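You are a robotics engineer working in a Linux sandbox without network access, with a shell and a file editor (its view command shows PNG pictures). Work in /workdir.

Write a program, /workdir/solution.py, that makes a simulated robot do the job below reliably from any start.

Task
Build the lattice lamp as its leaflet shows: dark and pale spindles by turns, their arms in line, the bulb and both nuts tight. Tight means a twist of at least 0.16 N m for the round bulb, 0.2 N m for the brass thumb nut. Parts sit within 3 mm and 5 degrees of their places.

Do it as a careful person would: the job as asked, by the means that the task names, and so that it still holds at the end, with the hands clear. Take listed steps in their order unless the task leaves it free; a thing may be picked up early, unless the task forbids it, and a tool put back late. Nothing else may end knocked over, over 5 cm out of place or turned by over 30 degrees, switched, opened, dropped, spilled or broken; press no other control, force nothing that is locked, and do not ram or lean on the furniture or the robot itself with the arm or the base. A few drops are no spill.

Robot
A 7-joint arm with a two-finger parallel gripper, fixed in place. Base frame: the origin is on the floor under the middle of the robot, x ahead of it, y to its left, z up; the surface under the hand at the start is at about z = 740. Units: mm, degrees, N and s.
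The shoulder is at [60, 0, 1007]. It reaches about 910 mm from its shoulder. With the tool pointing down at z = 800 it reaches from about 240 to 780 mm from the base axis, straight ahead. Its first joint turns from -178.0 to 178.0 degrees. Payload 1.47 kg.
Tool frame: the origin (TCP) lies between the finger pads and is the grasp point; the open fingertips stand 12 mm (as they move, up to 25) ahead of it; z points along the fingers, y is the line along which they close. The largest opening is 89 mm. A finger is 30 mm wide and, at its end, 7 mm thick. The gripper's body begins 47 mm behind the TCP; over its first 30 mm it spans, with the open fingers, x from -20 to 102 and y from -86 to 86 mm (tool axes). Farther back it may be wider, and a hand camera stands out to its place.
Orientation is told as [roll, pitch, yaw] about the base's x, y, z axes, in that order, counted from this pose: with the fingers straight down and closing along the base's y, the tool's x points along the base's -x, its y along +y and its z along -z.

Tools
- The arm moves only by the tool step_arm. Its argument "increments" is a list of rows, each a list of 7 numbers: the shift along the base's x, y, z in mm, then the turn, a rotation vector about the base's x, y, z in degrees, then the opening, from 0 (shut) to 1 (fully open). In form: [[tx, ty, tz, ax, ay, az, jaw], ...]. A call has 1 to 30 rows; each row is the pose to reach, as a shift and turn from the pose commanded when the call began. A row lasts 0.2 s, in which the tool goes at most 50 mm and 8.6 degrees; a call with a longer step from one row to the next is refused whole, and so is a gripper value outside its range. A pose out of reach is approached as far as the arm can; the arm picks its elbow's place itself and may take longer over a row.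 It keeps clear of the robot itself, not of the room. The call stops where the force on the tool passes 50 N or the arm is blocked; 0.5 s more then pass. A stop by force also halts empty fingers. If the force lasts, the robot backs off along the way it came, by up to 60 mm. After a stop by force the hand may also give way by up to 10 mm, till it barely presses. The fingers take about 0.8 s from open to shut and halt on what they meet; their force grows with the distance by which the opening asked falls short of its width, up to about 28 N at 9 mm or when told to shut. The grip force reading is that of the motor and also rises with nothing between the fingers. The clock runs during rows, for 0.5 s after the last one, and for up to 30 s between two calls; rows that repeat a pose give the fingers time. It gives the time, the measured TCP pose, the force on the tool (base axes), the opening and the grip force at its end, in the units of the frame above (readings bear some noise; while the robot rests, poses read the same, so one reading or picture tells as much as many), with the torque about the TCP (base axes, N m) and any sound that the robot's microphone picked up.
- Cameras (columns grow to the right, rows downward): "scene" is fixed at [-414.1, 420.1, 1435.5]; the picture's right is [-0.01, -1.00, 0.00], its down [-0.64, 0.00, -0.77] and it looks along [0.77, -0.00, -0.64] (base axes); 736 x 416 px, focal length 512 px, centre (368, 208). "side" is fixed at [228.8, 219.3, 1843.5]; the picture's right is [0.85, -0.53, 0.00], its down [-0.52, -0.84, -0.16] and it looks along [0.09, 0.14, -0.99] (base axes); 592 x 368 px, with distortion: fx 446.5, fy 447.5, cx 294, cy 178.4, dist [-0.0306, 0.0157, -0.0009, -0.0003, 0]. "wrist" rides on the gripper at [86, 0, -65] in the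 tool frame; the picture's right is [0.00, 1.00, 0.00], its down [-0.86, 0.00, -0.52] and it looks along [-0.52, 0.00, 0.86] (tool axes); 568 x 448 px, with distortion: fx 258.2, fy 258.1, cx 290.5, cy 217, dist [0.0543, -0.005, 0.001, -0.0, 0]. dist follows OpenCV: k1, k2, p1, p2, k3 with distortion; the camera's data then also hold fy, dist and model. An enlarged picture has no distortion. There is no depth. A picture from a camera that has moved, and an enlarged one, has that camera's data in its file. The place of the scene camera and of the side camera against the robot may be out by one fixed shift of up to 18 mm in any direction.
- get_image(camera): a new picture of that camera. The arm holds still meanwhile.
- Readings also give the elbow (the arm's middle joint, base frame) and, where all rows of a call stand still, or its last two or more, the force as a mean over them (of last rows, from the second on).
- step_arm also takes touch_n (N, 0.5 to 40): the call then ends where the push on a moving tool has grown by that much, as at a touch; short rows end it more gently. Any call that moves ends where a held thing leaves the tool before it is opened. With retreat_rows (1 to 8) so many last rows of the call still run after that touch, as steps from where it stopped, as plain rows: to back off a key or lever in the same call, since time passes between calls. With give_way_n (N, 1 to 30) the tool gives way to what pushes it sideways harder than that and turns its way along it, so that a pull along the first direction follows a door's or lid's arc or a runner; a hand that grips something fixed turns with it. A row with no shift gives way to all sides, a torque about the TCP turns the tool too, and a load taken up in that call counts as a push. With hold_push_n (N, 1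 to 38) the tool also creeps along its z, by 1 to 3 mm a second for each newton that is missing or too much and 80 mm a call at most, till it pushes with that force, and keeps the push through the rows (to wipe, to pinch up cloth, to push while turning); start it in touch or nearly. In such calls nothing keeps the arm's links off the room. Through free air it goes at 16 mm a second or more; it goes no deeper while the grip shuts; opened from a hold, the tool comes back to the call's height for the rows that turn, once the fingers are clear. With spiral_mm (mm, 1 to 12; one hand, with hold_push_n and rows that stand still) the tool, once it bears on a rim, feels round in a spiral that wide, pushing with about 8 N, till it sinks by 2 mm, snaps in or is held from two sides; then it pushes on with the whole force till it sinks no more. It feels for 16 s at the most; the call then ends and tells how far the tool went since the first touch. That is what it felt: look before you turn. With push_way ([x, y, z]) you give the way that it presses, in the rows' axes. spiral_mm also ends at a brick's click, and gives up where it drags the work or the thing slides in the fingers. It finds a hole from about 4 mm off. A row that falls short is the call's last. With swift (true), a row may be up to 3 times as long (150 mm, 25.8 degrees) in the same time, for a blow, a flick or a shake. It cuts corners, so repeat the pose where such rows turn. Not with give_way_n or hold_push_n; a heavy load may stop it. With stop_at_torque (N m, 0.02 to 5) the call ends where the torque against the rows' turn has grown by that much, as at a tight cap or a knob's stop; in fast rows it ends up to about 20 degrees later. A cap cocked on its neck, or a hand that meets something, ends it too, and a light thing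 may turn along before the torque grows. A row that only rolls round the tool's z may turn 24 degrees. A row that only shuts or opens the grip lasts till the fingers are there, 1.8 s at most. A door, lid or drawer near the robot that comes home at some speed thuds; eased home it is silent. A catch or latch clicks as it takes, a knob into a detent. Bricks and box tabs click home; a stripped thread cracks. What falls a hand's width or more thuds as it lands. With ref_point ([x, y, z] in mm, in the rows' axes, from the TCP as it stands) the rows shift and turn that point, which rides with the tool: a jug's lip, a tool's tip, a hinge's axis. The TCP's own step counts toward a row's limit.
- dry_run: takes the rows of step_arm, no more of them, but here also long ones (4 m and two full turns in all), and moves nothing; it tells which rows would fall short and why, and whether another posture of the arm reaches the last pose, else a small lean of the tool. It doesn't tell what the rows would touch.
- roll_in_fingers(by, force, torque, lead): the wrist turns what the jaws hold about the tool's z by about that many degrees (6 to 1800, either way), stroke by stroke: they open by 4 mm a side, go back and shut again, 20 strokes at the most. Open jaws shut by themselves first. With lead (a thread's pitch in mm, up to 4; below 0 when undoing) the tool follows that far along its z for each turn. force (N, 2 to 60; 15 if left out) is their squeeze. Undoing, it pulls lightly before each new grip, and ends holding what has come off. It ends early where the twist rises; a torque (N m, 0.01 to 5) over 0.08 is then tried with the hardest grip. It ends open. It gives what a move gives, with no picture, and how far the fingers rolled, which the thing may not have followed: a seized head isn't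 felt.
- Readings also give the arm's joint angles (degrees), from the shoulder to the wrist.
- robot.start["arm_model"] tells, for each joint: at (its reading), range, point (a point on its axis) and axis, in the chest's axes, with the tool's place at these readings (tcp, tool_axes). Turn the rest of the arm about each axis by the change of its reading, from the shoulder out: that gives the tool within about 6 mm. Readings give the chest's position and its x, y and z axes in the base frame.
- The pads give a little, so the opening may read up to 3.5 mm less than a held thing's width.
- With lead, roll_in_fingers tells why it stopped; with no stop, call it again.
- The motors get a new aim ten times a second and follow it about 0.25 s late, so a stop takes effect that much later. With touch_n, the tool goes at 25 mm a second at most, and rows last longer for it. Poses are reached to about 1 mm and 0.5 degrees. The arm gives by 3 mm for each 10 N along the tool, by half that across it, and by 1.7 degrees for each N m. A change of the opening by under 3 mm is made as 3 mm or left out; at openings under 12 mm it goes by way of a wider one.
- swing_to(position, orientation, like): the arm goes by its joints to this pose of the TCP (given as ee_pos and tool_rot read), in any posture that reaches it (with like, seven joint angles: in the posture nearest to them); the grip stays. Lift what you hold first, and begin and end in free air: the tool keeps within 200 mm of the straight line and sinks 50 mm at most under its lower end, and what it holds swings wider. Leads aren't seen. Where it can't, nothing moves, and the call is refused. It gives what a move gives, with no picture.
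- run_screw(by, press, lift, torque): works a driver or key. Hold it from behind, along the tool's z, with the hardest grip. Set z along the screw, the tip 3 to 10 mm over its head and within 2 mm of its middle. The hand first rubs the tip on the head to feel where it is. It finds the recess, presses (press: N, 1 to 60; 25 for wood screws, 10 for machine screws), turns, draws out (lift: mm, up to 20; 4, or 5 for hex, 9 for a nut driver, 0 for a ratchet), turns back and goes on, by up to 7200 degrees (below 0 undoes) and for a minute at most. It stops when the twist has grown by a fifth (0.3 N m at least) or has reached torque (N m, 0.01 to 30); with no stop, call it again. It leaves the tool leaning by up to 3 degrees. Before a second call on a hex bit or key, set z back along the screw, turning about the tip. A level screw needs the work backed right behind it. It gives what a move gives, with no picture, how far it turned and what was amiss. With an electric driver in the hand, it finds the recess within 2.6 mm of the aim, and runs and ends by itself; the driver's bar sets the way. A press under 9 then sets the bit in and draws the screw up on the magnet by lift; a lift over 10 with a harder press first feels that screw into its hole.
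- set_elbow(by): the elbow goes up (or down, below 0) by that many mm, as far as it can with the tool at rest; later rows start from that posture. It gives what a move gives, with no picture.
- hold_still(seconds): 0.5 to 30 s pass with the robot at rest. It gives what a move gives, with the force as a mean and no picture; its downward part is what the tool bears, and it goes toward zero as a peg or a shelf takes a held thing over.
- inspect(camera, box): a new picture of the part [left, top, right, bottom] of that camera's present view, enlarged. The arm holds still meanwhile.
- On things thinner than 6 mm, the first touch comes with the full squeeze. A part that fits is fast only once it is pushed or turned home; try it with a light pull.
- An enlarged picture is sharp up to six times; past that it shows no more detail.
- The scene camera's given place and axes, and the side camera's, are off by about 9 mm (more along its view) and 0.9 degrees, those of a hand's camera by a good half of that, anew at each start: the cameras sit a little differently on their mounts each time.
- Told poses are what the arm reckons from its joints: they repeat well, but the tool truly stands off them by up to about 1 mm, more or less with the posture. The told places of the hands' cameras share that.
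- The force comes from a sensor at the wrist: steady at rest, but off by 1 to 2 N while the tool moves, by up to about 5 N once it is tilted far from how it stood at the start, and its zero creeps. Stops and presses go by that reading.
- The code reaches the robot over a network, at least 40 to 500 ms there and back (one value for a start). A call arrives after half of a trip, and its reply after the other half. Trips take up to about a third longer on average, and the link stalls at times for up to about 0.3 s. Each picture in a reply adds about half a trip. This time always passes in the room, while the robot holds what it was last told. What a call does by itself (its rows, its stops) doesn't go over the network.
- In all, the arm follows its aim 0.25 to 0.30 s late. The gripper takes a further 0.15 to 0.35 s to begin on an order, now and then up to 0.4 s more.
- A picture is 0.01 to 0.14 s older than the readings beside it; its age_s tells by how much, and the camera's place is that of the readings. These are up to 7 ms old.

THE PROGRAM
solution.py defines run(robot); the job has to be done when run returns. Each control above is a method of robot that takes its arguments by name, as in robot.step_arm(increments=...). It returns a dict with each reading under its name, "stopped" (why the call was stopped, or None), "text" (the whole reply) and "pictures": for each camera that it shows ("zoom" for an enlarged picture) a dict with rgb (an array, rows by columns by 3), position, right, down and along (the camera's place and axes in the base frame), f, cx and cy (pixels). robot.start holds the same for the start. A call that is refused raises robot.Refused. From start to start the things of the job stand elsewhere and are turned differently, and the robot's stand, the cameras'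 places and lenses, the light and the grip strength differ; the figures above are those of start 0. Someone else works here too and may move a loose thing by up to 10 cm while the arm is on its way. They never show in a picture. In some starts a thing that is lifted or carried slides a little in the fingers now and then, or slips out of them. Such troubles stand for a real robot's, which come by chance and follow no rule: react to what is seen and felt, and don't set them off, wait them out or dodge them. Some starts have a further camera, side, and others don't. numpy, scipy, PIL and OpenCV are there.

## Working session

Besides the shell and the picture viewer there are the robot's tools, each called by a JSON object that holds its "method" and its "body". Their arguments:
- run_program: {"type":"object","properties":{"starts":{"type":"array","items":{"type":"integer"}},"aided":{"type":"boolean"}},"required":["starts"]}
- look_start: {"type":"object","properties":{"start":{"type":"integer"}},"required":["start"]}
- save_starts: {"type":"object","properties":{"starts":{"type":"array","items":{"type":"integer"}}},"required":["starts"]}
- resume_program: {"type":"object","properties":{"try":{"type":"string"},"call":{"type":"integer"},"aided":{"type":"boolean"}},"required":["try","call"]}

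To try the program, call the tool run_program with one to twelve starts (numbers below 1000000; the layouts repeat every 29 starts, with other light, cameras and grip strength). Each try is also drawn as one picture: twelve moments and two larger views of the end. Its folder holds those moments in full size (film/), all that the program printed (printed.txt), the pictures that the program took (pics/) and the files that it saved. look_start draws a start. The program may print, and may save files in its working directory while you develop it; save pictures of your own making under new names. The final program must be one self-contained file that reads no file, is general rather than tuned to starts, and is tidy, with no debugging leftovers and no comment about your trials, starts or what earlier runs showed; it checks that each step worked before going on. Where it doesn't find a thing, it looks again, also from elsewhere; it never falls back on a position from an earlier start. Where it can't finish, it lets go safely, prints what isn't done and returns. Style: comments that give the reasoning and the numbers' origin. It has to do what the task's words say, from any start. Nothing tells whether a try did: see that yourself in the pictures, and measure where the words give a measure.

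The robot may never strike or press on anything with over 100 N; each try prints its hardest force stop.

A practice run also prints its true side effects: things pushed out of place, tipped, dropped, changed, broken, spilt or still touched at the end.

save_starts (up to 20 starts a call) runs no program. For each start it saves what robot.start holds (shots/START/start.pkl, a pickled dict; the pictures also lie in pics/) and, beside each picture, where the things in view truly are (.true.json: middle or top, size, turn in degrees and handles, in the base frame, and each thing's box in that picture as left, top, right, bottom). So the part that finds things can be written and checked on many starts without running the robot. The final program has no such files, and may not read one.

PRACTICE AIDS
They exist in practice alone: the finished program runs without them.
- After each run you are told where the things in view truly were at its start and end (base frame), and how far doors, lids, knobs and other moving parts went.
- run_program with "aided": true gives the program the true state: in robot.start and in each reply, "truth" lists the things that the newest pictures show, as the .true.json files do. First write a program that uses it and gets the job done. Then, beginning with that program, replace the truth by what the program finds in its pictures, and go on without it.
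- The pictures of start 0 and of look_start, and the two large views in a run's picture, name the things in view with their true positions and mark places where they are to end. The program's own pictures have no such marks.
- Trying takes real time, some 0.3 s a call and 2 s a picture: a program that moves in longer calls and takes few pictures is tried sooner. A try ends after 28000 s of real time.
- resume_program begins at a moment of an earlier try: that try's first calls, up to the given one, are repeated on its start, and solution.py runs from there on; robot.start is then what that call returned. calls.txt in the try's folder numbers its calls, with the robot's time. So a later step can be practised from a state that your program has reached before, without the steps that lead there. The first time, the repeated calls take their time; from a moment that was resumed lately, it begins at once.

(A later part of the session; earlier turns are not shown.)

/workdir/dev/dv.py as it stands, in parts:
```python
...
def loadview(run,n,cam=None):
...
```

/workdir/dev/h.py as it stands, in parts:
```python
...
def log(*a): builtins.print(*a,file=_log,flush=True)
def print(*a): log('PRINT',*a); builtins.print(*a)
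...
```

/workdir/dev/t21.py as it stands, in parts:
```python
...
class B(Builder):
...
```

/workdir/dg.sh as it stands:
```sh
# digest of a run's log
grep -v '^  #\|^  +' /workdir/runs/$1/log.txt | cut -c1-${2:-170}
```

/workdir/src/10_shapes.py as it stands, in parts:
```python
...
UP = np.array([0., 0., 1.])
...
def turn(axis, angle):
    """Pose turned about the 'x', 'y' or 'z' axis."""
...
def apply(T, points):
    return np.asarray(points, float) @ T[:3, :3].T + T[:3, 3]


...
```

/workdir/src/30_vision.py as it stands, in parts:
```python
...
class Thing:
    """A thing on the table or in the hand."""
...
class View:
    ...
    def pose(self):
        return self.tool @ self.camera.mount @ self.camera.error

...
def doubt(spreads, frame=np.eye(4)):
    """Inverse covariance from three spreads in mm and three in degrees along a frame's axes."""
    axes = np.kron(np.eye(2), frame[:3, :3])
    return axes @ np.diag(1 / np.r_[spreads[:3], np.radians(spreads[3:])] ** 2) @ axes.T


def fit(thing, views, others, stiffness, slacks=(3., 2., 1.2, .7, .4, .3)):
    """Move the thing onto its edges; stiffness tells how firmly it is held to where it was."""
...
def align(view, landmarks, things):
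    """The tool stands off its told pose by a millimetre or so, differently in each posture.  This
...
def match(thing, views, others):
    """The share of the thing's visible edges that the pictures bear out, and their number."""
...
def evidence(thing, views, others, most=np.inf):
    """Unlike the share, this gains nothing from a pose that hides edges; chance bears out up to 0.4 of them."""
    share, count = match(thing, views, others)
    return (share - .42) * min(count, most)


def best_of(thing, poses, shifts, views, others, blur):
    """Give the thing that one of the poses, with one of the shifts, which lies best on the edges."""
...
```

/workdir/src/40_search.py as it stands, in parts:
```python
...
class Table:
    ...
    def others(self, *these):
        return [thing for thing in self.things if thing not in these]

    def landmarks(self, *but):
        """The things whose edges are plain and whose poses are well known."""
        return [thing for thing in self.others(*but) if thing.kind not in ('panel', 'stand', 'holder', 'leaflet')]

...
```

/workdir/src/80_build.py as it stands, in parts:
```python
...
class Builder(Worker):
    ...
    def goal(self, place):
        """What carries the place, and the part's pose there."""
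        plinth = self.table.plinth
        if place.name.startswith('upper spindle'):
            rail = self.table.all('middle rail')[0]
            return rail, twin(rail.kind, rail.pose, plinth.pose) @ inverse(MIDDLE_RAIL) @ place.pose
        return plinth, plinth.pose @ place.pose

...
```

```bash
cd /workdir; for s in 38 40 45 47; do echo "== $s"; bash dg.sh 036_start$s 170 | awk '/PRINT|False|^\+|FAIL|arms|PUSHED|sight|LINE/'; done
```

```text
== 38
PRINT belief moved post [-17.  70.] [196. 407. 771.]
PRINT belief moved middle rail [-28. -33.] [ 78. 478. 750.]
PRINT belief moved dark spindle [-34. -31.] [233. 733. 780.]
PRINT lower spindle 3: the part is not where it was
+ dark spindle 0.31/0.72 [266.8, 764.2, 739.8, -0.0, -0.0, 30.0] TRUE [0.2, -0.2, 0.2] tilt 0 vs 0.0 yaw 0.0
PRINT middle rail: the part is not where it was
+ middle rail 0.37/0.72 [106.1, 510.3, 740.1, 0.0, 0.0, 99.6] TRUE [-0.1, 0.7, -0.1] tilt 0 vs 0.0 yaw 0.4
+ post 0.40/0.79 [213.8, 336.2, 739.9, 0.0, 0.0, -0.0] TRUE [0.2, 0.8, 0.1] tilt 0 vs 0.0
judge 514 upper spindle 5 False 0.84/273 [0.5, 0.4, 0.3, 0.2, 0.2, 10.0] TRUE [-0.7, -0.4, 0.6] tilt 0 vs 0.3 yaw -9.9
PRINT upper spindle 5: the part is not seen to sit right
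CHECKPOINT 762 LINE t 1749.5
PRINT spoiled upper spindle 3 -13.0 2.0
PRINT spoiled lower spindle 2 -13.0 7.0
PUSHED FLAT lower spindle 2 29.4
PUSHED FLAT upper spindle 3 10.0
PUSHED FLAT lower spindle 2 15.9
PUSHED FLAT upper spindle 3 4.5
PUSHED FLAT lower spindle 2 5.5
arms 0.1(-1.8) 1.0(-0.7) -2.6(1.9) 0.0(-0.7) -1.2(0.5) 29.4(-1.1) 0.6(-1.3) 10.1(-0.7) 0.4(-1.1) -1.3(-0.4)
arms -0.1(-1.6) 1.2(-0.9) -2.0(1.3) 0.0(-0.7) -1.4(0.7) 15.9(-1.5) 0.4(-1.1) 4.6(-0.2) 0.4(-1.1) -1.6(-0.1)
arms 0.3(-2.0) 0.7(-0.3) -2.0(1.3) -0.5(-0.1) -1.1(0.5) 5.5(-1.2) 0.6(-1.3) 3.0(-0.7) 0.4(-1.1) -0.9(-0.7)
arms -0.3(-1.4) 1.1(-0.8) -1.5(0.8) 0.3(-1.0) -0.9(0.2) 0.3(-0.0) 0.7(-1.3) 3.4(-1.0) 0.8(-1.5) -1.4(-0.3)
plan panel cost 9.0 tilt 30 final False take [734.7, 296.1, 902.4, 178.6, 30.2, 131.5] put [503.5, 204.3, 889.7, 180.0, 30.0, -60.0] 0.1s
plan panel cost 6.2 tilt 30 final False take [734.8, 296.1, 902.4, 178.4, 30.2, 131.7] put [412.0, 312.9, 889.7, 180.0, 30.0, 135.0] 0.1s
sight panel [0.2, -0.3, -0.3, -3.7, 0.1, 0.0]
sight panel [0.4, -0.4, -1.0, -0.2, 0.3, 0.1]
sight panel [0.5, -0.8, 0.7, -0.1, -0.1, -0.0]
PRINT undone [] []
== 40
PRINT belief moved post [86. -6.] [394. 146. 771.]
PRINT belief moved top rail [-41. -66.] [361. 116. 758.]
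PRINT belief moved pale spindle [-73.  47.] [780.  47. 780.]
PRINT upper right post: the part is not where it was
+ post 0.30/0.70 [627.9, 377.7, 750.3, -0.5, 73.0, -90.0] TRUE [-106.2, -168.0, 53.5] tilt 0 vs 73.0
+ top rail 0.37/0.65 [401.3, 182.4, 739.9, -0.0, -0.0, 143.4] 
+ post 0.29/0.67 [307.6, 152.2, 740.0, -0.0, 0.0, 0.0] TRUE [0.4, -0.2, 0.0] tilt 0 vs 0.0
+ pale spindle 0.17/0.58 [852.3, 0.7, 739.9, -0.0, 0.0, 134.9] TRUE [-0.3, 0.3, 0.1] tilt 0 vs 0.0 yaw -0.9
plan upper spindle 3 cost 6.2 tilt 30 final False take [850.5, -0.3, 820.7, 180.0, 30.0, -150.1] put [671.9, 47.6, 831.8, 180.0, 30.0, 120.0] 0.2s
plan upper spindle 3 cost 3.6 tilt 30 final False take [849.8, -0.4, 820.0, 180.0, 30.2, -151.6] put [671.9, 47.6, 831.8, 180.0, 30.0, 120.0] 0.2s
PRINT top rail: the part slipped out
judge 764 top rail False 0.18/2089 [0.4, 0.1, 5.5, -0.2, -0.2, -0.1] 
+ top rail 0.35/0.63 [400.3, 182.2, 739.9, -0.0, 0.0, 143.4] 
CHECKPOINT 991 LINE t 2076.3
PRINT spoiled lower spindle 2 -13.0 2.0
PRINT spoiled upper spindle 2 13.0 7.0
PUSHED FLAT upper spindle 2 -16.9
PUSHED FLAT lower spindle 2 10.6
PUSHED FLAT upper spindle 2 -17.2
PUSHED FLAT upper spindle 2 -16.7
PUSHED FLAT upper spindle 2 -16.5
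PUSHED FLAT upper spindle 2 -16.3
arms -0.4(0.1) -0.3(-0.0) -0.8(0.5) -16.8(1.5) -0.8(0.5) 10.6(-0.9) -0.5(0.2) 0.5(-0.8) 0.7(-1.0) -0.4(0.1)
arms 0.3(-0.6) 0.2(-0.5) -0.9(0.6) -17.1(1.8) -2.9(2.6) 0.6(0.1) -0.3(-0.0) 0.3(-0.6) 0.5(-0.8) -0.2(-0.1)
arms -1.0(0.7) -0.1(-0.2) -0.6(0.3) -16.6(1.3) -1.3(1.0) 0.9(-0.2) -0.2(-0.1) 0.2(-0.5) 0.7(-1.1) -0.5(0.2)
arms -0.5(0.2) 0.4(-0.7) -0.1(-0.2) -16.3(1.0) -3.0(2.7) 0.6(0.1) 0.1(-0.4) 0.3(-0.6) 0.8(-1.1) -0.6(0.3)
arms -0.6(0.3) -0.7(0.4) -0.1(-0.2) -16.1(0.8) -1.5(1.2) 1.1(-0.4) -0.2(-0.1) 0.1(-0.4) 0.9(-1.2) -0.2(-0.1)
arms -0.1(-0.2) 0.2(-0.5) -0.6(0.3) -16.0(0.7) -1.4(1.1) 1.2(-0.5) -0.6(0.3) -0.0(-0.3) 0.7(-1.0) -0.3(0.0)
PUSHED FLAT upper spindle 2 -15.7
PUSHED FLAT upper spindle 2 -7.7
arms -0.2(-0.1) 0.1(-0.4) -0.6(0.4) -15.6(0.3) -0.3(0.1) 0.1(0.7) 0.1(-0.3) 0.3(-0.5) 0.7(-1.0) -0.2(-0.1)
arms -0.5(0.3) -1.2(1.0) -0.9(0.6) -7.5(0.3) -0.3(0.0) -0.1(0.8) -0.0(-0.2) 0.2(-0.5) 0.6(-0.8) -0.2(-0.1)
arms -0.3(0.0) -0.1(-0.1) -0.5(0.3) -2.9(-0.3) -0.2(-0.0) 0.1(0.7) 0.3(-0.5) 0.0(-0.2) 0.6(-0.9) -0.6(0.3)
sight panel [-1.7, 0.7, -0.6, -3.4, 0.5, 0.1]
sight panel [-2.5, 1.1, -0.7, 3.7, 0.7, 0.0]
sight panel [-0.3, 0.8, -0.3, -0.0, 0.3, 0.0]
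sight panel [-0.0, -0.2, 0.3, -0.2, 0.0, 0.0]
PRINT undone [] []
== 45
PRINT belief moved dark spindle [53. 25.] [674. 385. 780.]
PRINT belief moved post [-72. -31.] [422. 352. 771.]
PRINT belief moved nut [-2. 71.] [357. -54. 752.]
PRINT lower right post: the part is not where it was
+ post 0.37/0.78 [494.2, 382.5, 740.3, -0.0, -0.0, -0.0] TRUE [0.9, -0.5, -0.3] tilt 0 vs 0.0
PRINT upper right post: the part slipped out
+ post 0.42/0.73 [385.9, 171.4, 751.5, -0.3, 75.1, -15.0] TRUE [0.1, 0.2, -0.6] tilt 75 vs 75.1
PRINT upper spindle 2: the part is not where it was
+ dark spindle 0.29/0.75 [621.2, 359.7, 739.9, -0.0, -0.0, 16.7] TRUE [0.8, -0.7, 0.1] tilt 0 vs 0.0 yaw 0.3
PRINT right nut: the part is not where it was
+ nut 0.42/0.75 [359.3, -124.2, 740.1, 0.0, -0.0, -0.0] 
CHECKPOINT 804 LINE t 1704.7
PRINT spoiled upper spindle 4 13.0 2.0
PRINT spoiled lower spindle 3 13.0 7.0
PUSHED FLAT lower spindle 3 14.1
PUSHED FLAT upper spindle 4 -4.1
PUSHED FLAT lower spindle 2 3.5
PUSHED FLAT lower spindle 3 3.8
arms 14.1(0.6) 0.4(0.4) -0.0(-0.2) -0.4(0.1) -4.0(-0.2) 3.5(-0.8) 0.2(-0.5) -0.9(-0.4) 0.2(-0.4) 0.6(0.1)
arms 3.8(-0.1) 0.3(0.4) -0.5(0.2) -0.4(0.1) 1.1(-0.3) 0.7(-1.0) -0.2(-0.0) -0.8(-0.4) 0.2(-0.5) 0.4(0.3)
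arms 0.7(0.0) 0.1(0.7) -0.0(-0.2) -0.4(0.1) 1.2(-0.5) 0.1(-0.4) 0.1(-0.4) -1.0(-0.3) 0.1(-0.3) 0.7(0.1)
PRINT panel: an end of the panel is caught
sight panel [1.9, 0.9, -0.8, -3.3, -0.7, -0.1]
sight panel [5.0, 1.6, -2.1, 0.3, -1.3, -0.2]
sight panel [-0.6, -0.1, 0.5, 0.0, -0.0, 0.0]
PRINT undone [] []
== 47
PRINT belief moved top rail [55. 32.] [357. -76. 757.]
PRINT belief moved post [-78. -32.] [303.  72. 771.]
PRINT belief moved panel [-45.  -2.] [ 579. -408.  829.]
PRINT lower left post: the part is not where it was
+ post 0.27/0.67 [381.1, 103.5, 740.1, -0.0, -0.0, 0.0] TRUE [-1.0, 0.4, -0.1] tilt 0 vs 0.0
judge 399 upper left post False 0.86/591 [-0.5, -2.1, 2.4, 0.1, -0.3, 0.0] TRUE [-0.5, 1.1, -1.9] tilt 0 vs 0.3
PRINT upper left post: the part is not seen to sit right
judge 506 upper spindle 5 False 0.74/337 [0.5, 0.5, 0.5, 0.2, 0.4, 33.3] TRUE [-0.7, 0.2, -0.1] tilt 0 vs 0.4 yaw -33.3
PRINT upper spindle 5: the part is not seen to sit right
PRINT top rail: the part is not where it was
judge 651 upper spindle 5 False 0.79/100 [0.4, 1.0, 0.3, -0.1, -0.2, -20.1] TRUE [-0.2, 0.5, 0.2] tilt 0 vs 0.4 yaw 20.2
judge 651 top rail False 0.32/254 [0.3, -0.6, -0.2, 0.1, -0.0, 0.3] 
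+ top rail 0.35/0.63 [301.4, -107.2, 739.4, -0.0, -0.0, 72.4] 
plan upper spindle 5 cost 6.1 tilt -15 final False take [534.0, -32.6, 934.3, -179.6, -15.2, -92.3] put [546.1, 180.4, 830.3, 180.0, -15.0, -60.0] 0.2s
PRINT upper spindle 5: no grip has room
judge 790 right nut False 0.97/326 [1.0, 0.0, 2.7, -0.0, 0.1, -0.0] 
PRINT right nut: the part is not seen to sit right
CHECKPOINT 812 LINE t 2038.9
PRINT spoiled lower spindle 2 -13.0 2.0
PRINT spoiled upper spindle 4 -13.0 7.0
PUSHED FLAT upper spindle 4 25.1
PUSHED FLAT lower spindle 2 -14.3
PUSHED FLAT upper spindle 4 18.9
PUSHED FLAT lower spindle 2 -5.5
PUSHED FLAT upper spindle 4 12.6
arms 2.1(-1.9) -0.9(1.1) 1.9(-1.7) 25.2(1.0) -0.6(0.7) 1.1(-0.9) -14.3(0.4) -0.9(1.1) 0.0(0.2) -0.6(0.7)
arms 1.5(-1.3) -2.0(2.2) 2.9(-2.8) 19.0(-0.8) -0.7(0.9) 0.6(-0.4) -5.5(1.7) -0.8(1.0) 0.0(0.1) -0.7(0.9)
arms 0.4(-0.2) -2.5(2.7) 1.3(-1.1) 12.7(2.5) -0.6(0.8) 0.3(-0.1) -0.0(-0.8) -0.7(0.9) -0.4(0.6) -0.8(1.0)
arms 1.7(-1.6) 0.6(-0.5) 2.4(-2.2) 0.4(0.8) 0.0(0.1) 1.0(-0.9) -0.5(-0.4) -0.3(0.4) 0.3(-0.1) 0.5(-0.4)
PRINT panel: the part is not where it was
+ panel 0.06/0.57 [621.1, -406.0, 752.9, 1.8, -0.4, 91.4] 
+ stand 0.00/0.00 [621.1, -406.0, 740.0, 0.0, 0.0, 91.4] 
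arms 3.2(-3.0) 0.9(-0.7) -1.4(1.5) 0.3(0.9) -0.5(0.7) 0.8(-0.6) -1.1(0.2) -0.7(0.9) -0.2(0.3) -0.7(0.9)
sight panel [-1.5, 1.0, -1.3, -3.1, 0.6, 0.1]
sight panel [-1.3, 1.1, -1.3, -3.1, 0.5, 0.1]
sight panel [-2.1, 0.9, -0.9, 0.5, 0.9, -0.0]
sight panel [-0.0, -0.2, 0.7, -0.0, -0.1, -0.1]
PRINT undone [] []
```

View /workdir/runs/036_start47/film.png

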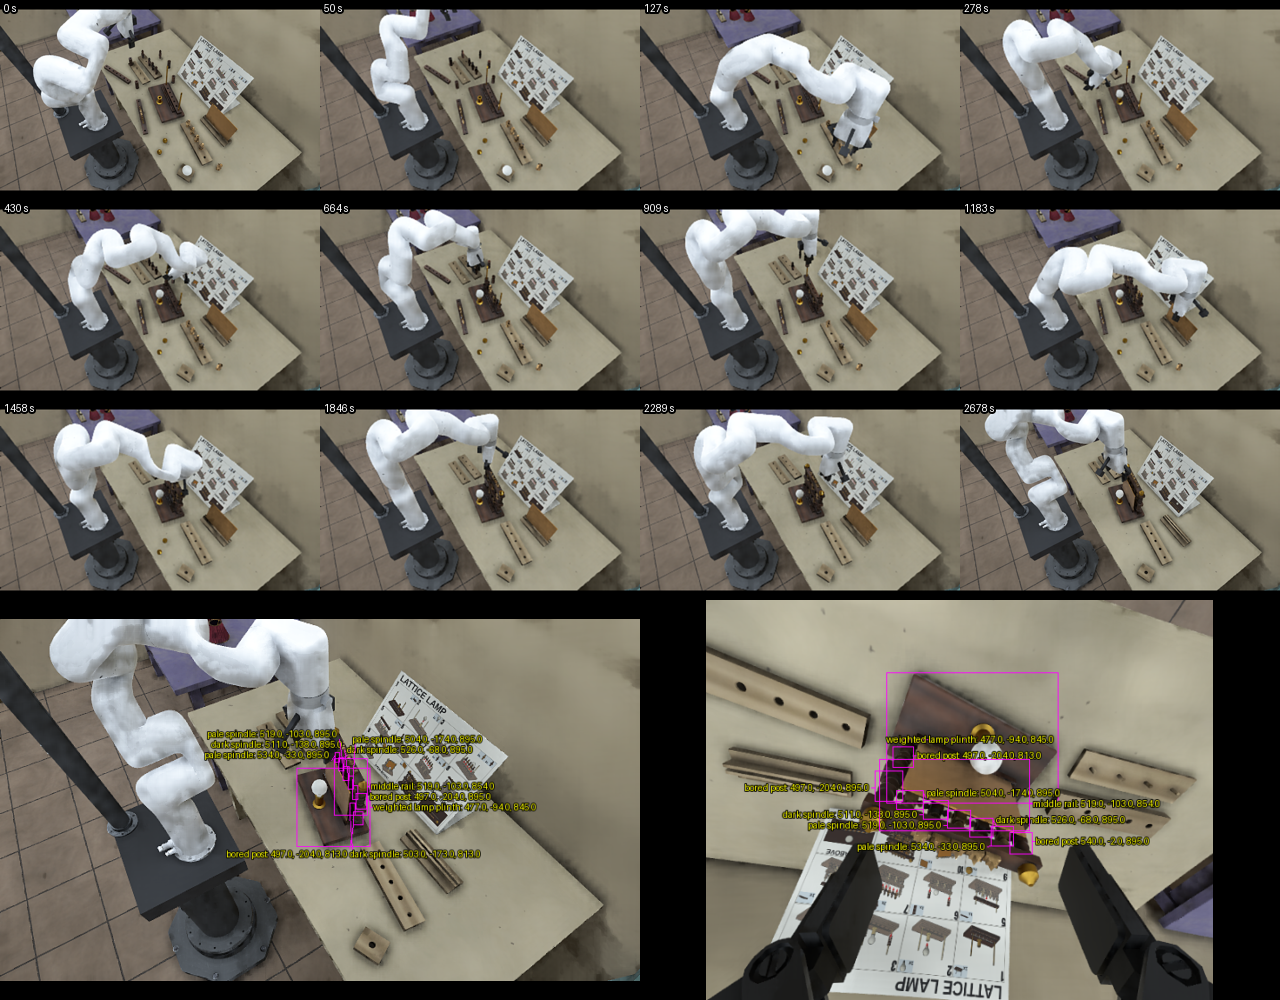

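```bash
cd /workdir && cat src/30_vision.py | sed -n '95,310p'; cat dev/dv.py | head -60; cat dev/t28.py
```

```text
            nearest = np.clip(offset @ unit(middle - eye), 0., np.linalg.norm(middle - eye)) * unit(middle - eye)
            if np.linalg.norm(offset - nearest) < shape.radius + spread and seen.any():
                back = inverse(pose)
                seen[seen] = ~shape.hides(apply(back, eye), apply(back, X[seen]))
        return seen

    def outline(self, shape, pose, others=(), gap=4.):
        """The shape's visible edge points, some pixels apart, and the edges' normals in the picture."""
        uv, depth = self.project(apply(pose, shape.centre))
        if depth < 20 or not self.within(uv, -1.2 * shape.radius * self.f / depth):
            return np.zeros((0, 3)), np.zeros((0, 2))
        P, way = shape.edges(apply(inverse(pose), self.pose[:3, 3]), max(gap * depth / self.f, shape.radius / 45))
        X, way = apply(pose, P), way @ pose[:3, :3].T
        seen = self.within(self.project(X)[0]) if isinstance(shape, Lines) else self.clear(X, others)
        along = unit(self.project(X[seen] + .2 * way[seen])[0] - self.project(X[seen])[0])
        return X[seen], np.c_[-along[:, 1], along[:, 0]]

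    def nearest_edges(self, X, normal, slack):
        """For each point: how far along its normal the likeliest edge lies (px), and its strength (0..1)."""
        uv, depth = self.project(X)
        sigma = np.clip(slack * self.f / depth, 1., 14.)
        reach = int(2.5 * sigma.max()) + 1
        steps = np.arange(-reach, reach + 1.)
        field = sample(self.field, uv[:, None] + steps[:, None] * normal[:, None])
        response = np.sqrt(np.maximum((field * doubled(normal)[:, None]).sum(axis=2), 0.))
        left, mid, right = response[:, :-2], response[:, 1:-1], response[:, 2:]
        offset = steps[1:-1] + .5 * (left - right) / np.minimum(left + right - 2 * mid, -1e-9)
        strength = mid ** 2 / (mid ** 2 + self.grain ** 2) * ((mid >= left) & (mid > right))
        liking = strength * mid ** .5 * np.exp(-.5 * (steps[1:-1] / sigma[:, None]) ** 2)
        best = np.arange(len(X)), liking.argmax(axis=1)
        return np.clip(offset[best], -reach, reach), strength[best], sigma

    def soft(self, blur):
        """The edge field, evened out in strength and spread by so many pixels."""
        blur = max(.5, round(2 * blur) / 2)
        if blur not in self._soft:
            level = np.linalg.norm(self.field, axis=2, keepdims=True) + (1.5 * self.grain) ** 2
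            self._soft = dict(list(self._soft.items())[-2:])        # each takes 2 MB
            self._soft[blur] = cv2.GaussianBlur(self.field / level, (0, 0), blur) * float(np.sqrt(1 + blur * blur / 1.5))
        return self._soft[blur]

    def colour(self, name):
        """For each pixel the chance that it shows this material."""
        if self._colours is None:
            tone = self.tone - self.camera.table_tone
            odds = {key: np.exp(-.5 * (((tone - np.float32(mean)) / np.float32(spread)) ** 2).sum(axis=2))
                    for key, (mean, spread) in TONES.items()}
            total = sum(odds.values()) + .005
            self._colours = {key: (255 * value / total).astype(np.uint8) for key, value in odds.items()}
        return self._colours[name] / np.float32(255)

    def unhidden(self):
        """1 for the pixels that show the room, 0 for the fingers and the empty border."""
        mask = np.zeros(self.rgb.shape[:2], np.float32)
        mask[int(self.low[1]):int(self.high[1]), int(self.low[0]):int(self.high[0])] = 1
        for box in finger_boxes(self.opening, 3.):
            corners = self.project(apply(self.tool @ box.at, box.skin(999.)))[0]
            cv2.fillConvexPoly(mask, cv2.convexHull(corners.astype(np.int32)), 0)
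        return mask


def doubled(normal):
    return np.c_[normal[:, 0] ** 2 - normal[:, 1] ** 2, 2 * normal[:, 0] * normal[:, 1]]


def equations(view, thing, others, slack):
    """Linear equations that tie the thing's and the camera's small motions to the edges seen."""
    X, normal = view.outline(thing.shape, thing.pose, others)
    if len(X) < 6:
        return None
    offset, strength, sigma = view.nearest_edges(X, normal, slack)
    local = apply(inverse(view.pose), X)
    gain = view.f / local[:, 2:] * np.c_[normal, -(normal * local[:, :2]).sum(axis=1) / local[:, 2]]
    world = gain @ view.pose[:3, :3].T
    of_thing = np.c_[world, np.cross(X - thing.centre, world)]
    of_camera = -np.c_[gain, np.cross(local, gain)]
    # Neighbouring points share their errors, so a point counts as 2 px of noise.
    weight = strength / (1 + (offset / sigma) ** 2) ** 2 / np.maximum(sigma, 2.) ** 2
    return of_thing, of_camera, offset, weight


def moved(thing, step):
    """The thing's pose after a shift and a turn about its centre, in base axes."""
    return shift(*thing.centre) @ twist(step) @ shift(*-thing.centre) @ thing.pose


def doubt(spreads, frame=np.eye(4)):
    """Inverse covariance from three spreads in mm and three in degrees along a frame's axes."""
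    axes = np.kron(np.eye(2), frame[:3, :3])
    return axes @ np.diag(1 / np.r_[spreads[:3], np.radians(spreads[3:])] ** 2) @ axes.T


def fit(thing, views, others, stiffness, slacks=(3., 2., 1.2, .7, .4, .3)):
    """Move the thing onto its edges; stiffness tells how firmly it is held to where it was."""
    total = np.zeros(6)
    for slack in slacks:
        H, g = stiffness.copy(), -stiffness @ total
        for view in views:
            rows = equations(view, thing, others, slack)
            if rows:
                J, _, offset, weight = rows
                H += (J.T * weight) @ J
                g += (J.T * weight) @ offset
        step = np.linalg.solve(H, g)
        thing.pose = moved(thing, step)
        total += step


def align(view, landmarks, things):
    """The tool stands off its told pose by a millimetre or so, differently in each posture.  This
    moves the view onto things that are known, so that pictures from several sides agree."""
    stiffness, total = doubt([1.5, 1.5, 1.5, .2, .2, .2]), np.zeros(6)
    for slack in (3., 2., 1.2, .7, .4, .3):
        H, g = stiffness.copy(), -stiffness @ total
        for thing in landmarks:
            rows = equations(view, thing, [other for other in things if other is not thing], slack)
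            if rows:
                _, J, offset, weight = rows
                H += (J.T * weight) @ J
                g += (J.T * weight) @ offset
        step = np.linalg.solve(H, g)
        view.tool = view.pose @ twist(step) @ inverse(view.pose) @ view.tool
        total += step


def match(thing, views, others):
    """The share of the thing's visible edges that the pictures bear out, and their number."""
    hits = count = 0
    for view in views:
        X, normal = view.outline(thing.shape, thing.pose, others)
        if len(X) >= 6:
            offset, strength, sigma = view.nearest_edges(X, normal, .5)
            hits += (strength * np.exp(-.5 * (offset / sigma) ** 2)).sum()
            count += len(X)
    return hits / max(count, 1), count


def evidence(thing, views, others, most=np.inf):
    """Unlike the share, this gains nothing from a pose that hides edges; chance bears out up to 0.4 of them."""
    share, count = match(thing, views, others)
    return (share - .42) * min(count, most)


def best_of(thing, poses, shifts, views, others, blur):
    """Give the thing that one of the poses, with one of the shifts, which lies best on the edges."""
    scores = np.zeros((len(poses), len(shifts)))
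    for k, pose in enumerate(poses):
        count = 0
        for view in views:
            X, normal = view.outline(thing.shape, pose, others, gap=5.)
            if len(X) >= 6:
                uv, depth = view.project(X + shifts[:, None])
                field = sample(view.soft(min(blur * view.f / depth.mean(), 8.)), uv)
                scores[k] += (field * doubled(normal)).sum(axis=(1, 2))
                count += len(X)
        scores[k] /= np.sqrt(count + 20)        # in units of what chance would give
    k, j = np.unravel_index(scores.argmax(), scores.shape)
    thing.pose = shift(*shifts[j]) @ poses[k]


def grid(reach, step):
    """Level shifts within a square."""
    ticks = np.arange(-round(reach / step), round(reach / step) + 1) * step
    return np.array([[x, y, 0.] for x in ticks for y in ticks])


def finger_sightings(views):
    return [(Thing('fingers', view.tool, finger_outline(view.opening)), [view], (), doubt([.01] * 6)) for view in views]


class Camera:
    """Where the hand camera is told to sit on the tool, and how it truly sits against that."""

    def __init__(self, picture, tool):
        told = shift(*picture['position'])
        told[:3, :3] = Rotation.from_matrix(np.array([picture['right'], picture['down'], picture['along']]).T).as_matrix()
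        self.mount = inverse(tool) @ told
        self.f, self.middle = picture['f'], np.array([picture['cx'], picture['cy']])
        self.size = np.array(picture['rgb'].shape[1::-1])
        self.error = np.eye(4)
        self.table_tone = np.array([5.05, .03, .12], np.float32)    # the beige top in average light

    def balance(self, views):
        """Take the table's tone in this light: the commonest one near the usual."""
        tones = np.vstack([view.tone[::6, ::6].reshape(-1, 3) for view in views])
        for width in (1.6, 1.3, 1., .8, .7, .7):
            near = (np.abs(tones - self.table_tone) < width * np.array([.3, .04, .05])).all(axis=1)
            if near.any():
                self.table_tone = np.median(tones[near], axis=0)

    def calibrate(self, sightings, slacks):
        """Fit the error together with things' poses; a sighting is (thing, views, others, stiffness)."""
        size = 6 + 6 * len(sightings)
        prior = np.zeros((size, size))
        prior[:6, :6] = doubt([5, 5, 5, .6, .6, .6])      # the mount's stated scatter
        for k, sighting in enumerate(sightings, 1):
            prior[6 * k:6 * k + 6, 6 * k:6 * k + 6] = sighting[3]
        total = np.r_[untwist(self.error), np.zeros(size - 6)]
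        for slack in slacks:
            H, g = prior.copy(), -prior @ total
            for k, (thing, views, others, _) in enumerate(sightings, 1):
                index = np.r_[0:6, 6 * k:6 * k + 6]
                for view in views:
                    rows = equations(view, thing, others, slack)
                    if rows:
                        J, weight = np.c_[rows[1], rows[0]], rows[3]
                        H[np.ix_(index, index)] += (J.T * weight) @ J
                        g[index] += (J.T * weight) @ rows[2]
            step = np.linalg.solve(H, g)
            total += step
            self.error = self.error @ twist(step[:6])
            for k, sighting in enumerate(sightings, 1):
                sighting[0].pose = moved(sighting[0], step[6 * k:6 * k + 6])
import sys, glob, pickle, time, json
sys.path.insert(0,'/workdir/dev')
from PIL import Image
import functools
for _f in sorted(glob.glob('/workdir/src/*.py')): exec(compile(open(_f).read(),_f,'exec'))
if 'finger_screen' not in globals():
    @functools.lru_cache(None)
    def finger_screen(w): return Shape(*[Box((-17,17),sorted((s*(w/2-1),s*(w/2+14))),(-45,27)) for s in (1,-1)])
    SHAPES={}
_C=Camera
def Camera():
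    c=_C.__new__(_C); c.mount=shift(86,0,-65)@turn('z',90)@turn('x',-31.13); c.error=np.eye(4); c.table_tone=np.array([5.05,.03,.12],np.float32); return c
def oldview(p,cam):
    T=np.eye(4); T[:3,:3]=p['R']; T[:3,3]=p['p']; return View(p,T,p['width'],cam)
def overlay(view,things,others=(),s=2,crop=True,gamma=.7,pad=12):
    im=cv2.resize((255*(view.rgb/255.)**gamma).astype('uint8'),None,fx=s,fy=s,interpolation=cv2.INTER_CUBIC); al=[]
    for t in things:
        X,n=view.outline(t.shape,t.pose,[o for o in others if o is not t]); uv=(view.project(X)[0]+.5)*s-.5; al.append(uv)
        for u in uv: cv2.circle(im,(int(round(u[0])),int(round(u[1]))),1 if s>1.5 else 0,(0,255,255),-1)
    if crop and sum(map(len,al)):
        al=np.vstack(al); lo=np.maximum(al.min(0)-pad*s,0).astype(int); hi=(al.max(0)+pad*s).astype(int); im=im[lo[1]:hi[1],lo[0]:hi[0]]
    return im
def hs(ims):
    h=max(i.shape[0] for i in ims); return np.hstack([np.pad(i,((0,h-i.shape[0]),(0,2),(0,0))) for i in ims])
def vs(ims):
    w=max(i.shape[1] for i in ims); return np.vstack([np.pad(i,((0,2),(0,w-i.shape[1]),(0,0))) for i in ims])
def sv(im,n='m'): Image.fromarray(im).save(f'/workdir/v/{n}.png')
def show(T): return np.r_[T[:3,3].round(1), Rotation.from_matrix(T[:3,:3]).as_euler('xyz',degrees=True).round(2)].tolist()
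def tune(build,dims,thing,views,others=(),steps=(1.,.5,.25,.1),fixed=(),refit=None):
    "coordinate search of dims on a sharp edge score"
    def score():
        thing.shape=SHAPES[thing.kind]=build(**dims); tot=0;n=0
        for v in views:
            X,nn=v.outline(thing.shape,thing.pose,others,gap=3.)
            if len(X)<3: continue
            o,s,sg=v.nearest_edges(X,nn,slack); tot+=(s*(np.exp(-.5*(o/sg)**2)-.4)).sum()
        return tot
    for st in steps:
        slack=max(st*.9,.25)
        for rep in range(2):
            for k in dims:
                if k in fixed: continue
                x=dims[k]; c=[]
                for d in (-1,-.5,0,.5,1):
                    dims[k]=x+d*st; c.append((score(),-abs(d),dims[k]))
                dims[k]=round(max(c)[2],3)
            score()
            if refit: refit(slack)
    return dims
np.set_printoptions(suppress=True,precision=2,linewidth=170)
def onz(v,uv,z):
    r=v.ray(np.array(uv,float)); e=v.pose[:3,3]; return e+r*(z-e[2])/r[2]
def tri(*pairs):
    A=np.zeros((3,3));b=np.zeros(3)
    for v,uv in pairs:
        r=unit(v.ray(np.array(uv,float))); M=np.eye(3)-np.outer(r,r); A+=M; b+=M@v.pose[:3,3]
    return np.linalg.solve(A,b)
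def truth(s):
    tr=json.load(open(f'/workdir/shots/{s}/pics/000_scene.true.json')); return tr if isinstance(tr,list) else tr['things']
STARTS=(1,2,4,8,10,13,14,17,18,19)
# the arms' yaw as line_up_arms sees it
exec(open('/workdir/dev/t21.py').read().split('for run in sys.argv')[0])
for run in sys.argv[1:]:
    d=glob.glob(f'/workdir/runs/*{run}')[-1]; txt=open(d+'/log.txt').read()
    n0=int(re.findall(r'judge (\d+) right nut True',txt)[-1])
    ns=[n for n in sorted(int(os.path.basename(f)[:-4]) for f in glob.glob(d+'/v/*.pkl')) if n>n0][:4]
    v0=loadview(run,ns[0]); V=[v0]+[loadview(run,j,v0.camera) for j in ns[1:]]; w=B(v0); table=w.table; t0=time.time()
    for v in V: align(v,table.landmarks(),table.things)
    T=pickle.load(open(d+f'/v/{ns[-1]}.pkl','rb'))['truth']; out=[]
    for spindle in table.all('dark spindle') + table.all('pale spindle'):
        seen, others = Thing(spindle.kind, spindle.pose), table.others(spindle); views=V
        turned = [Thing(seen.kind, seen.pose @ turn('z', yaw)) for yaw in range(-88, 89, 8)]
        seen.pose = max(turned, key=lambda trial: evidence(trial, views, others)).pose
        best_of(seen, [seen.pose @ turn('z', yaw) for yaw in range(-8, 9, 4)], np.zeros((1, 3)), views, others, 1.)
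        fit(seen, views, others, doubt([1., 1., .5, .5, .5, 5.]), (1.2, .7, .5, .4, .3))
        y=wrap(2 * bearing((inverse(spindle.pose) @ seen.pose)[:3, 0])) / 2
        q=min((q for q in T if 'spindle' in q['name']),key=lambda q:np.linalg.norm(q['centre']-spindle.centre))
        out.append(f"{y:.1f}({wrap(2*(q['yaw']-bearing(spindle.pose[:3,0])))/2:.1f})")
    print(run,f'{time.time()-t0:.0f}s',' '.join(out),flush=True)
```

```bash
cd /workdir && sed -n '1,/for run in sys.argv/p' dev/t21.py; cat > dev/t31.py <<'EOF'
# single-view judgement of freshly placed spindles and posts: evidence at the goal against the best rival
exec(open('/workdir/dev/t21.py').read().split('for run in sys.argv')[0])
for run in sys.argv[1:]:
    d=glob.glob(f'/workdir/runs/*{run}')[-1]; txt=open(d+'/log.txt').read(); out=[]
    for m in re.finditer(r'lowered.*\n(?:  #.*\n)*judge (\d+) (\w+ spindle \d) (\w+) .*yaw (\S+)',txt):
        n=int(m[1]); v=loadview(run,n); w=B(v); table=w.table; pl=[p for p in w.places if p.name==m[2]][0]; goal=w.goal(pl)[1]
        th=min(table.things,key=lambda t:np.linalg.norm(t.centre-apply(goal,[0,0,40]))); align(v,table.landmarks(th),table.things); others=table.others(th)
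        t=Thing(pl.kind,goal); best_of(t,[goal],np.arange(0.,11.,1.5)[:,None]*UP,[v],others,1.); fit(t,[v],others,doubt([1.5,1.5,1.5,1.5,1.5,.1]))
        ev=[evidence(Thing(t.kind,t.pose@turn('z',y)),[v],others) for y in range(0,180,10)]; c=match(t,[v],others)[1]
        k=np.argmax(ev[1:])+1; out.append(f"{m[2][0]}{m[2][-1]}{'' if m[3]=='True' else '!'} {(ev[k]-ev[0])/c:.2f}@{k*10}")
    print(run,' '.join(out),flush=True)
EOF
python3 dev/t31.py 036_start38 036_start40 036_start45 036_start47 034_start13 034_start15 034_start17
```

```text
# offline judge test on the multi-view sets
exec(open('/workdir/dev/dv.py').read())
import re,os
class B(Builder):
    def __init__(s,v):
        s.table=Table(v.camera); s.table.things=v.things; s.table.plinth=v.things[0]; s.table.outline=v.d['outline']; s.tight={'bulb','left nut','right nut'}
        s.arm=type('A',(),{'shoulder':np.array([60.,0,1007])}); s.read_leaflet()
def true_error(v,t):
    T=[q for q in (v.d['truth'] or []) if q.get('name','').replace('bored ','')==t.kind and 'centre' in q]
    return min([np.linalg.norm(q['centre']-t.centre) for q in T],default=-1)
for run in sys.argv[1:]:
036_start38 l5 -0.10@90 l1 -0.09@90 l4 -0.11@90 l3 -0.09@90 l2 -0.06@90 u5! 0.00@40 u1 -0.09@170 u4 -0.11@90 u3 -0.05@90 u2 -0.11@90
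036_start40 l5 -0.09@90 l1 -0.12@170 l4 -0.11@90 l3 -0.08@90 l2 -0.06@90 u5 -0.03@20 u1 -0.09@10 u4 -0.09@90 u3 -0.07@90 u2 -0.04@90
036_start45 l5 -0.09@90 l1 -0.12@170 l4 -0.10@90 l3 -0.10@90 l2 -0.05@90 u5 -0.09@90 u1 -0.00@160 u4 -0.13@90 u3 -0.05@10 u2 -0.04@90
036_start47 l1 -0.11@90 l5 -0.13@170 l2 -0.11@90 l4 -0.10@90 l3 -0.10@90 u1 -0.10@90 u5! -0.03@30 u2 -0.04@90 u4 -0.07@90 u3 -0.07@90
034_start13 l5 -0.11@10 l1 -0.12@90 l4! -0.10@90 l3 -0.10@90 l2 -0.05@10 u5 -0.01@20 u1 -0.10@90 u4 -0.07@90 u3 -0.03@20 u2 -0.05@90
034_start15 l5 -0.10@90 l1 -0.08@90 l4 -0.11@90 l3 -0.12@90 l2 -0.06@170 u5 -0.03@170 u1 -0.09@170 u4 -0.08@90 u3 -0.06@170 u2 -0.10@90
034_start17 l5 -0.08@90 l1 -0.09@90 l4 -0.10@90 l3 -0.09@90 l2 -0.09@10 u5 -0.09@90 u1 -0.04@90 u4 -0.07@90 u3 -0.10@90 u2 -0.08@90
```

```bash
cd /workdir && bash dg.sh 036_start40 200 | awk '/upper right post: the part is not/{f=1} f{print; n++} n>22{exit}'; grep -n '^  +' runs/036_start40/log.txt | cut -c1-120 | grep -v spindle | head -20
```

```text
PRINT upper right post: the part is not where it was
CHECKPOINT 383 RECOVER upper right post t 713.4
TRUTH [(' plinth', [486.0, 285.0, 845.0], 0), ('spindle', [501.0, 203.0, 813.0], 0), ('spindle', [406.0, 312.0, 813.0], 0), ('spindle', [454.0, 257.0, 813.0], 0), ('spindle', [599.0, 107.0, 791.0], 0)
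recognise 10s missing {'top rail': 1} gone []
+ post 0.30/0.70 [627.9, 377.7, 750.3, -0.5, 73.0, -90.0] TRUE [-106.2, -168.0, 53.5] tilt 0 vs 73.0
  rejected [('post', 0.28, [308.0, 152.0, 770.0]), ('post', 0.24, [403.0, 380.0, 793.0]), ('top rail', 0.14, [401.0, 183.0, 757.0])]
recognise 2s missing {'top rail': 1} gone []
  rejected [('top rail', 0.1, [401.0, 182.0, 757.0]), ('top rail', 0.01, [294.0, 144.0, 758.0]), ('top rail', 0.0, [341.0, 272.0, 757.0])]
recognise 0s missing {'top rail': 1} gone []
  rejected []
recognise 1s missing {'top rail': 1} gone []
  rejected [('top rail', 0.02, [438.0, 152.0, 757.0])]
refit plinth 0.67/4742 [0.2, -0.3, 0.3, 0.0, -0.0, 0.0]
recognise 21s missing {} gone []
+ top rail 0.37/0.65 [401.3, 182.4, 739.9, -0.0, -0.0, 143.4] 
+ post 0.29/0.67 [307.6, 152.2, 740.0, -0.0, 0.0, 0.0] TRUE [0.4, -0.2, 0.0] tilt 0 vs 0.0
+ pale spindle 0.17/0.58 [852.3, 0.7, 739.9, -0.0, 0.0, 134.9] TRUE [-0.3, 0.3, 0.1] tilt 0 vs 0.0 yaw -0.9
  rejected [('post', 0.05, [328.0, 244.0, 766.0]), ('post', 0.05, [840.0, -302.0, 771.0]), ('post', 0.04, [855.0, -286.0, 752.0])]
CHECKPOINT 517 BUILD upper right post t 929.2
plan upper right post cost 0.2 tilt -10 final True take [307.6, 153.8, 792.7, 180.0, -10.0, -90.0] put [522.3, 181.6, 916.3, -180.0, -10.0, -93.7] 0.1s
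look 522 post 0.90/606 [0.1, -0.9, 0.3, -0.0, -0.0, 0.0] TRUE [0.4, 0.6, -0.3] tilt 0 vs 0.0
plan upper right post cost -2.3 tilt -10 final True take [307.7, 152.9, 793.1, -180.0, -10.0, -90.0] put [522.3, 181.6, 916.3, -180.0, -10.0, -93.7] 0.1s
take 526 0.87/1224 [-0.0, 0.1, 0.1, 0.1, 0.0, 0.1] TRUE [0.4, 0.6, 49.6] tilt 0 vs 0.1 w 23.9
28:  + rack 0.48/0.77 [329.0, 540.9, 739.8, -0.0, 0.0, 135.0] 
29:  + middle rail 0.42/0.72 [220.2, 368.9, 740.0, 0.0, -0.0, 135.5] TRUE [-0.2, 0.1, 0.0] tilt 0 vs 0.0 yaw 0.5
30:  + top rail 0.35/0.63 [401.5, 182.4, 740.2, 0.0, -0.0, 143.4] 
31:  + pegs 0.35/0.64 [248.1, 487.9, 739.8, -0.0, -0.0, 126.1] 
32:  + leaflet 0.31/0.75 [688.9, 352.9, 740.3, -0.0, 0.1, -53.6] 
33:  + rack 0.22/0.60 [673.0, 45.8, 740.0, 0.0, -0.0, 140.6] 
34:  + panel 0.10/0.62 [749.9, 146.3, 753.7, 0.9, 0.0, 143.4] 
35:  + nut 0.61/0.80 [572.6, 29.1, 740.0, -0.0, -0.0, 0.0] 
36:  + nut 0.56/0.76 [502.0, 51.6, 740.0, -0.0, -0.0, 0.0] 
37:  + bulb 0.45/0.77 [647.3, -100.7, 745.4, 0.0, 0.0, -0.0] 
38:  + post 0.32/0.67 [241.4, 688.2, 739.9, 0.0, 0.0, 0.0] TRUE [-0.3, -0.2, 0.1] tilt 0 vs 0.0
39:  + post 0.29/0.67 [307.7, 152.3, 740.0, 0.0, 0.0, 0.0] TRUE [0.4, -0.3, -0.0] tilt 0 vs 0.0
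40:  + post 0.27/0.69 [239.0, 267.6, 740.0, -0.0, 0.0, 0.0] TRUE [0.0, -0.6, 0.0] tilt 0 vs 0.0
41:  + post 0.23/0.60 [318.0, 463.4, 740.0, -0.0, 0.0, -0.0] TRUE [0.1, -0.4, 0.0] tilt 0 vs 0.0
52:  + stand 0.00/0.00 [749.9, 146.3, 740.0, 0.0, 0.0, 143.4] 
53:  + holder 0.00/0.00 [647.3, -100.7, 740.0, 0.0, 0.0, 120.0] 
```

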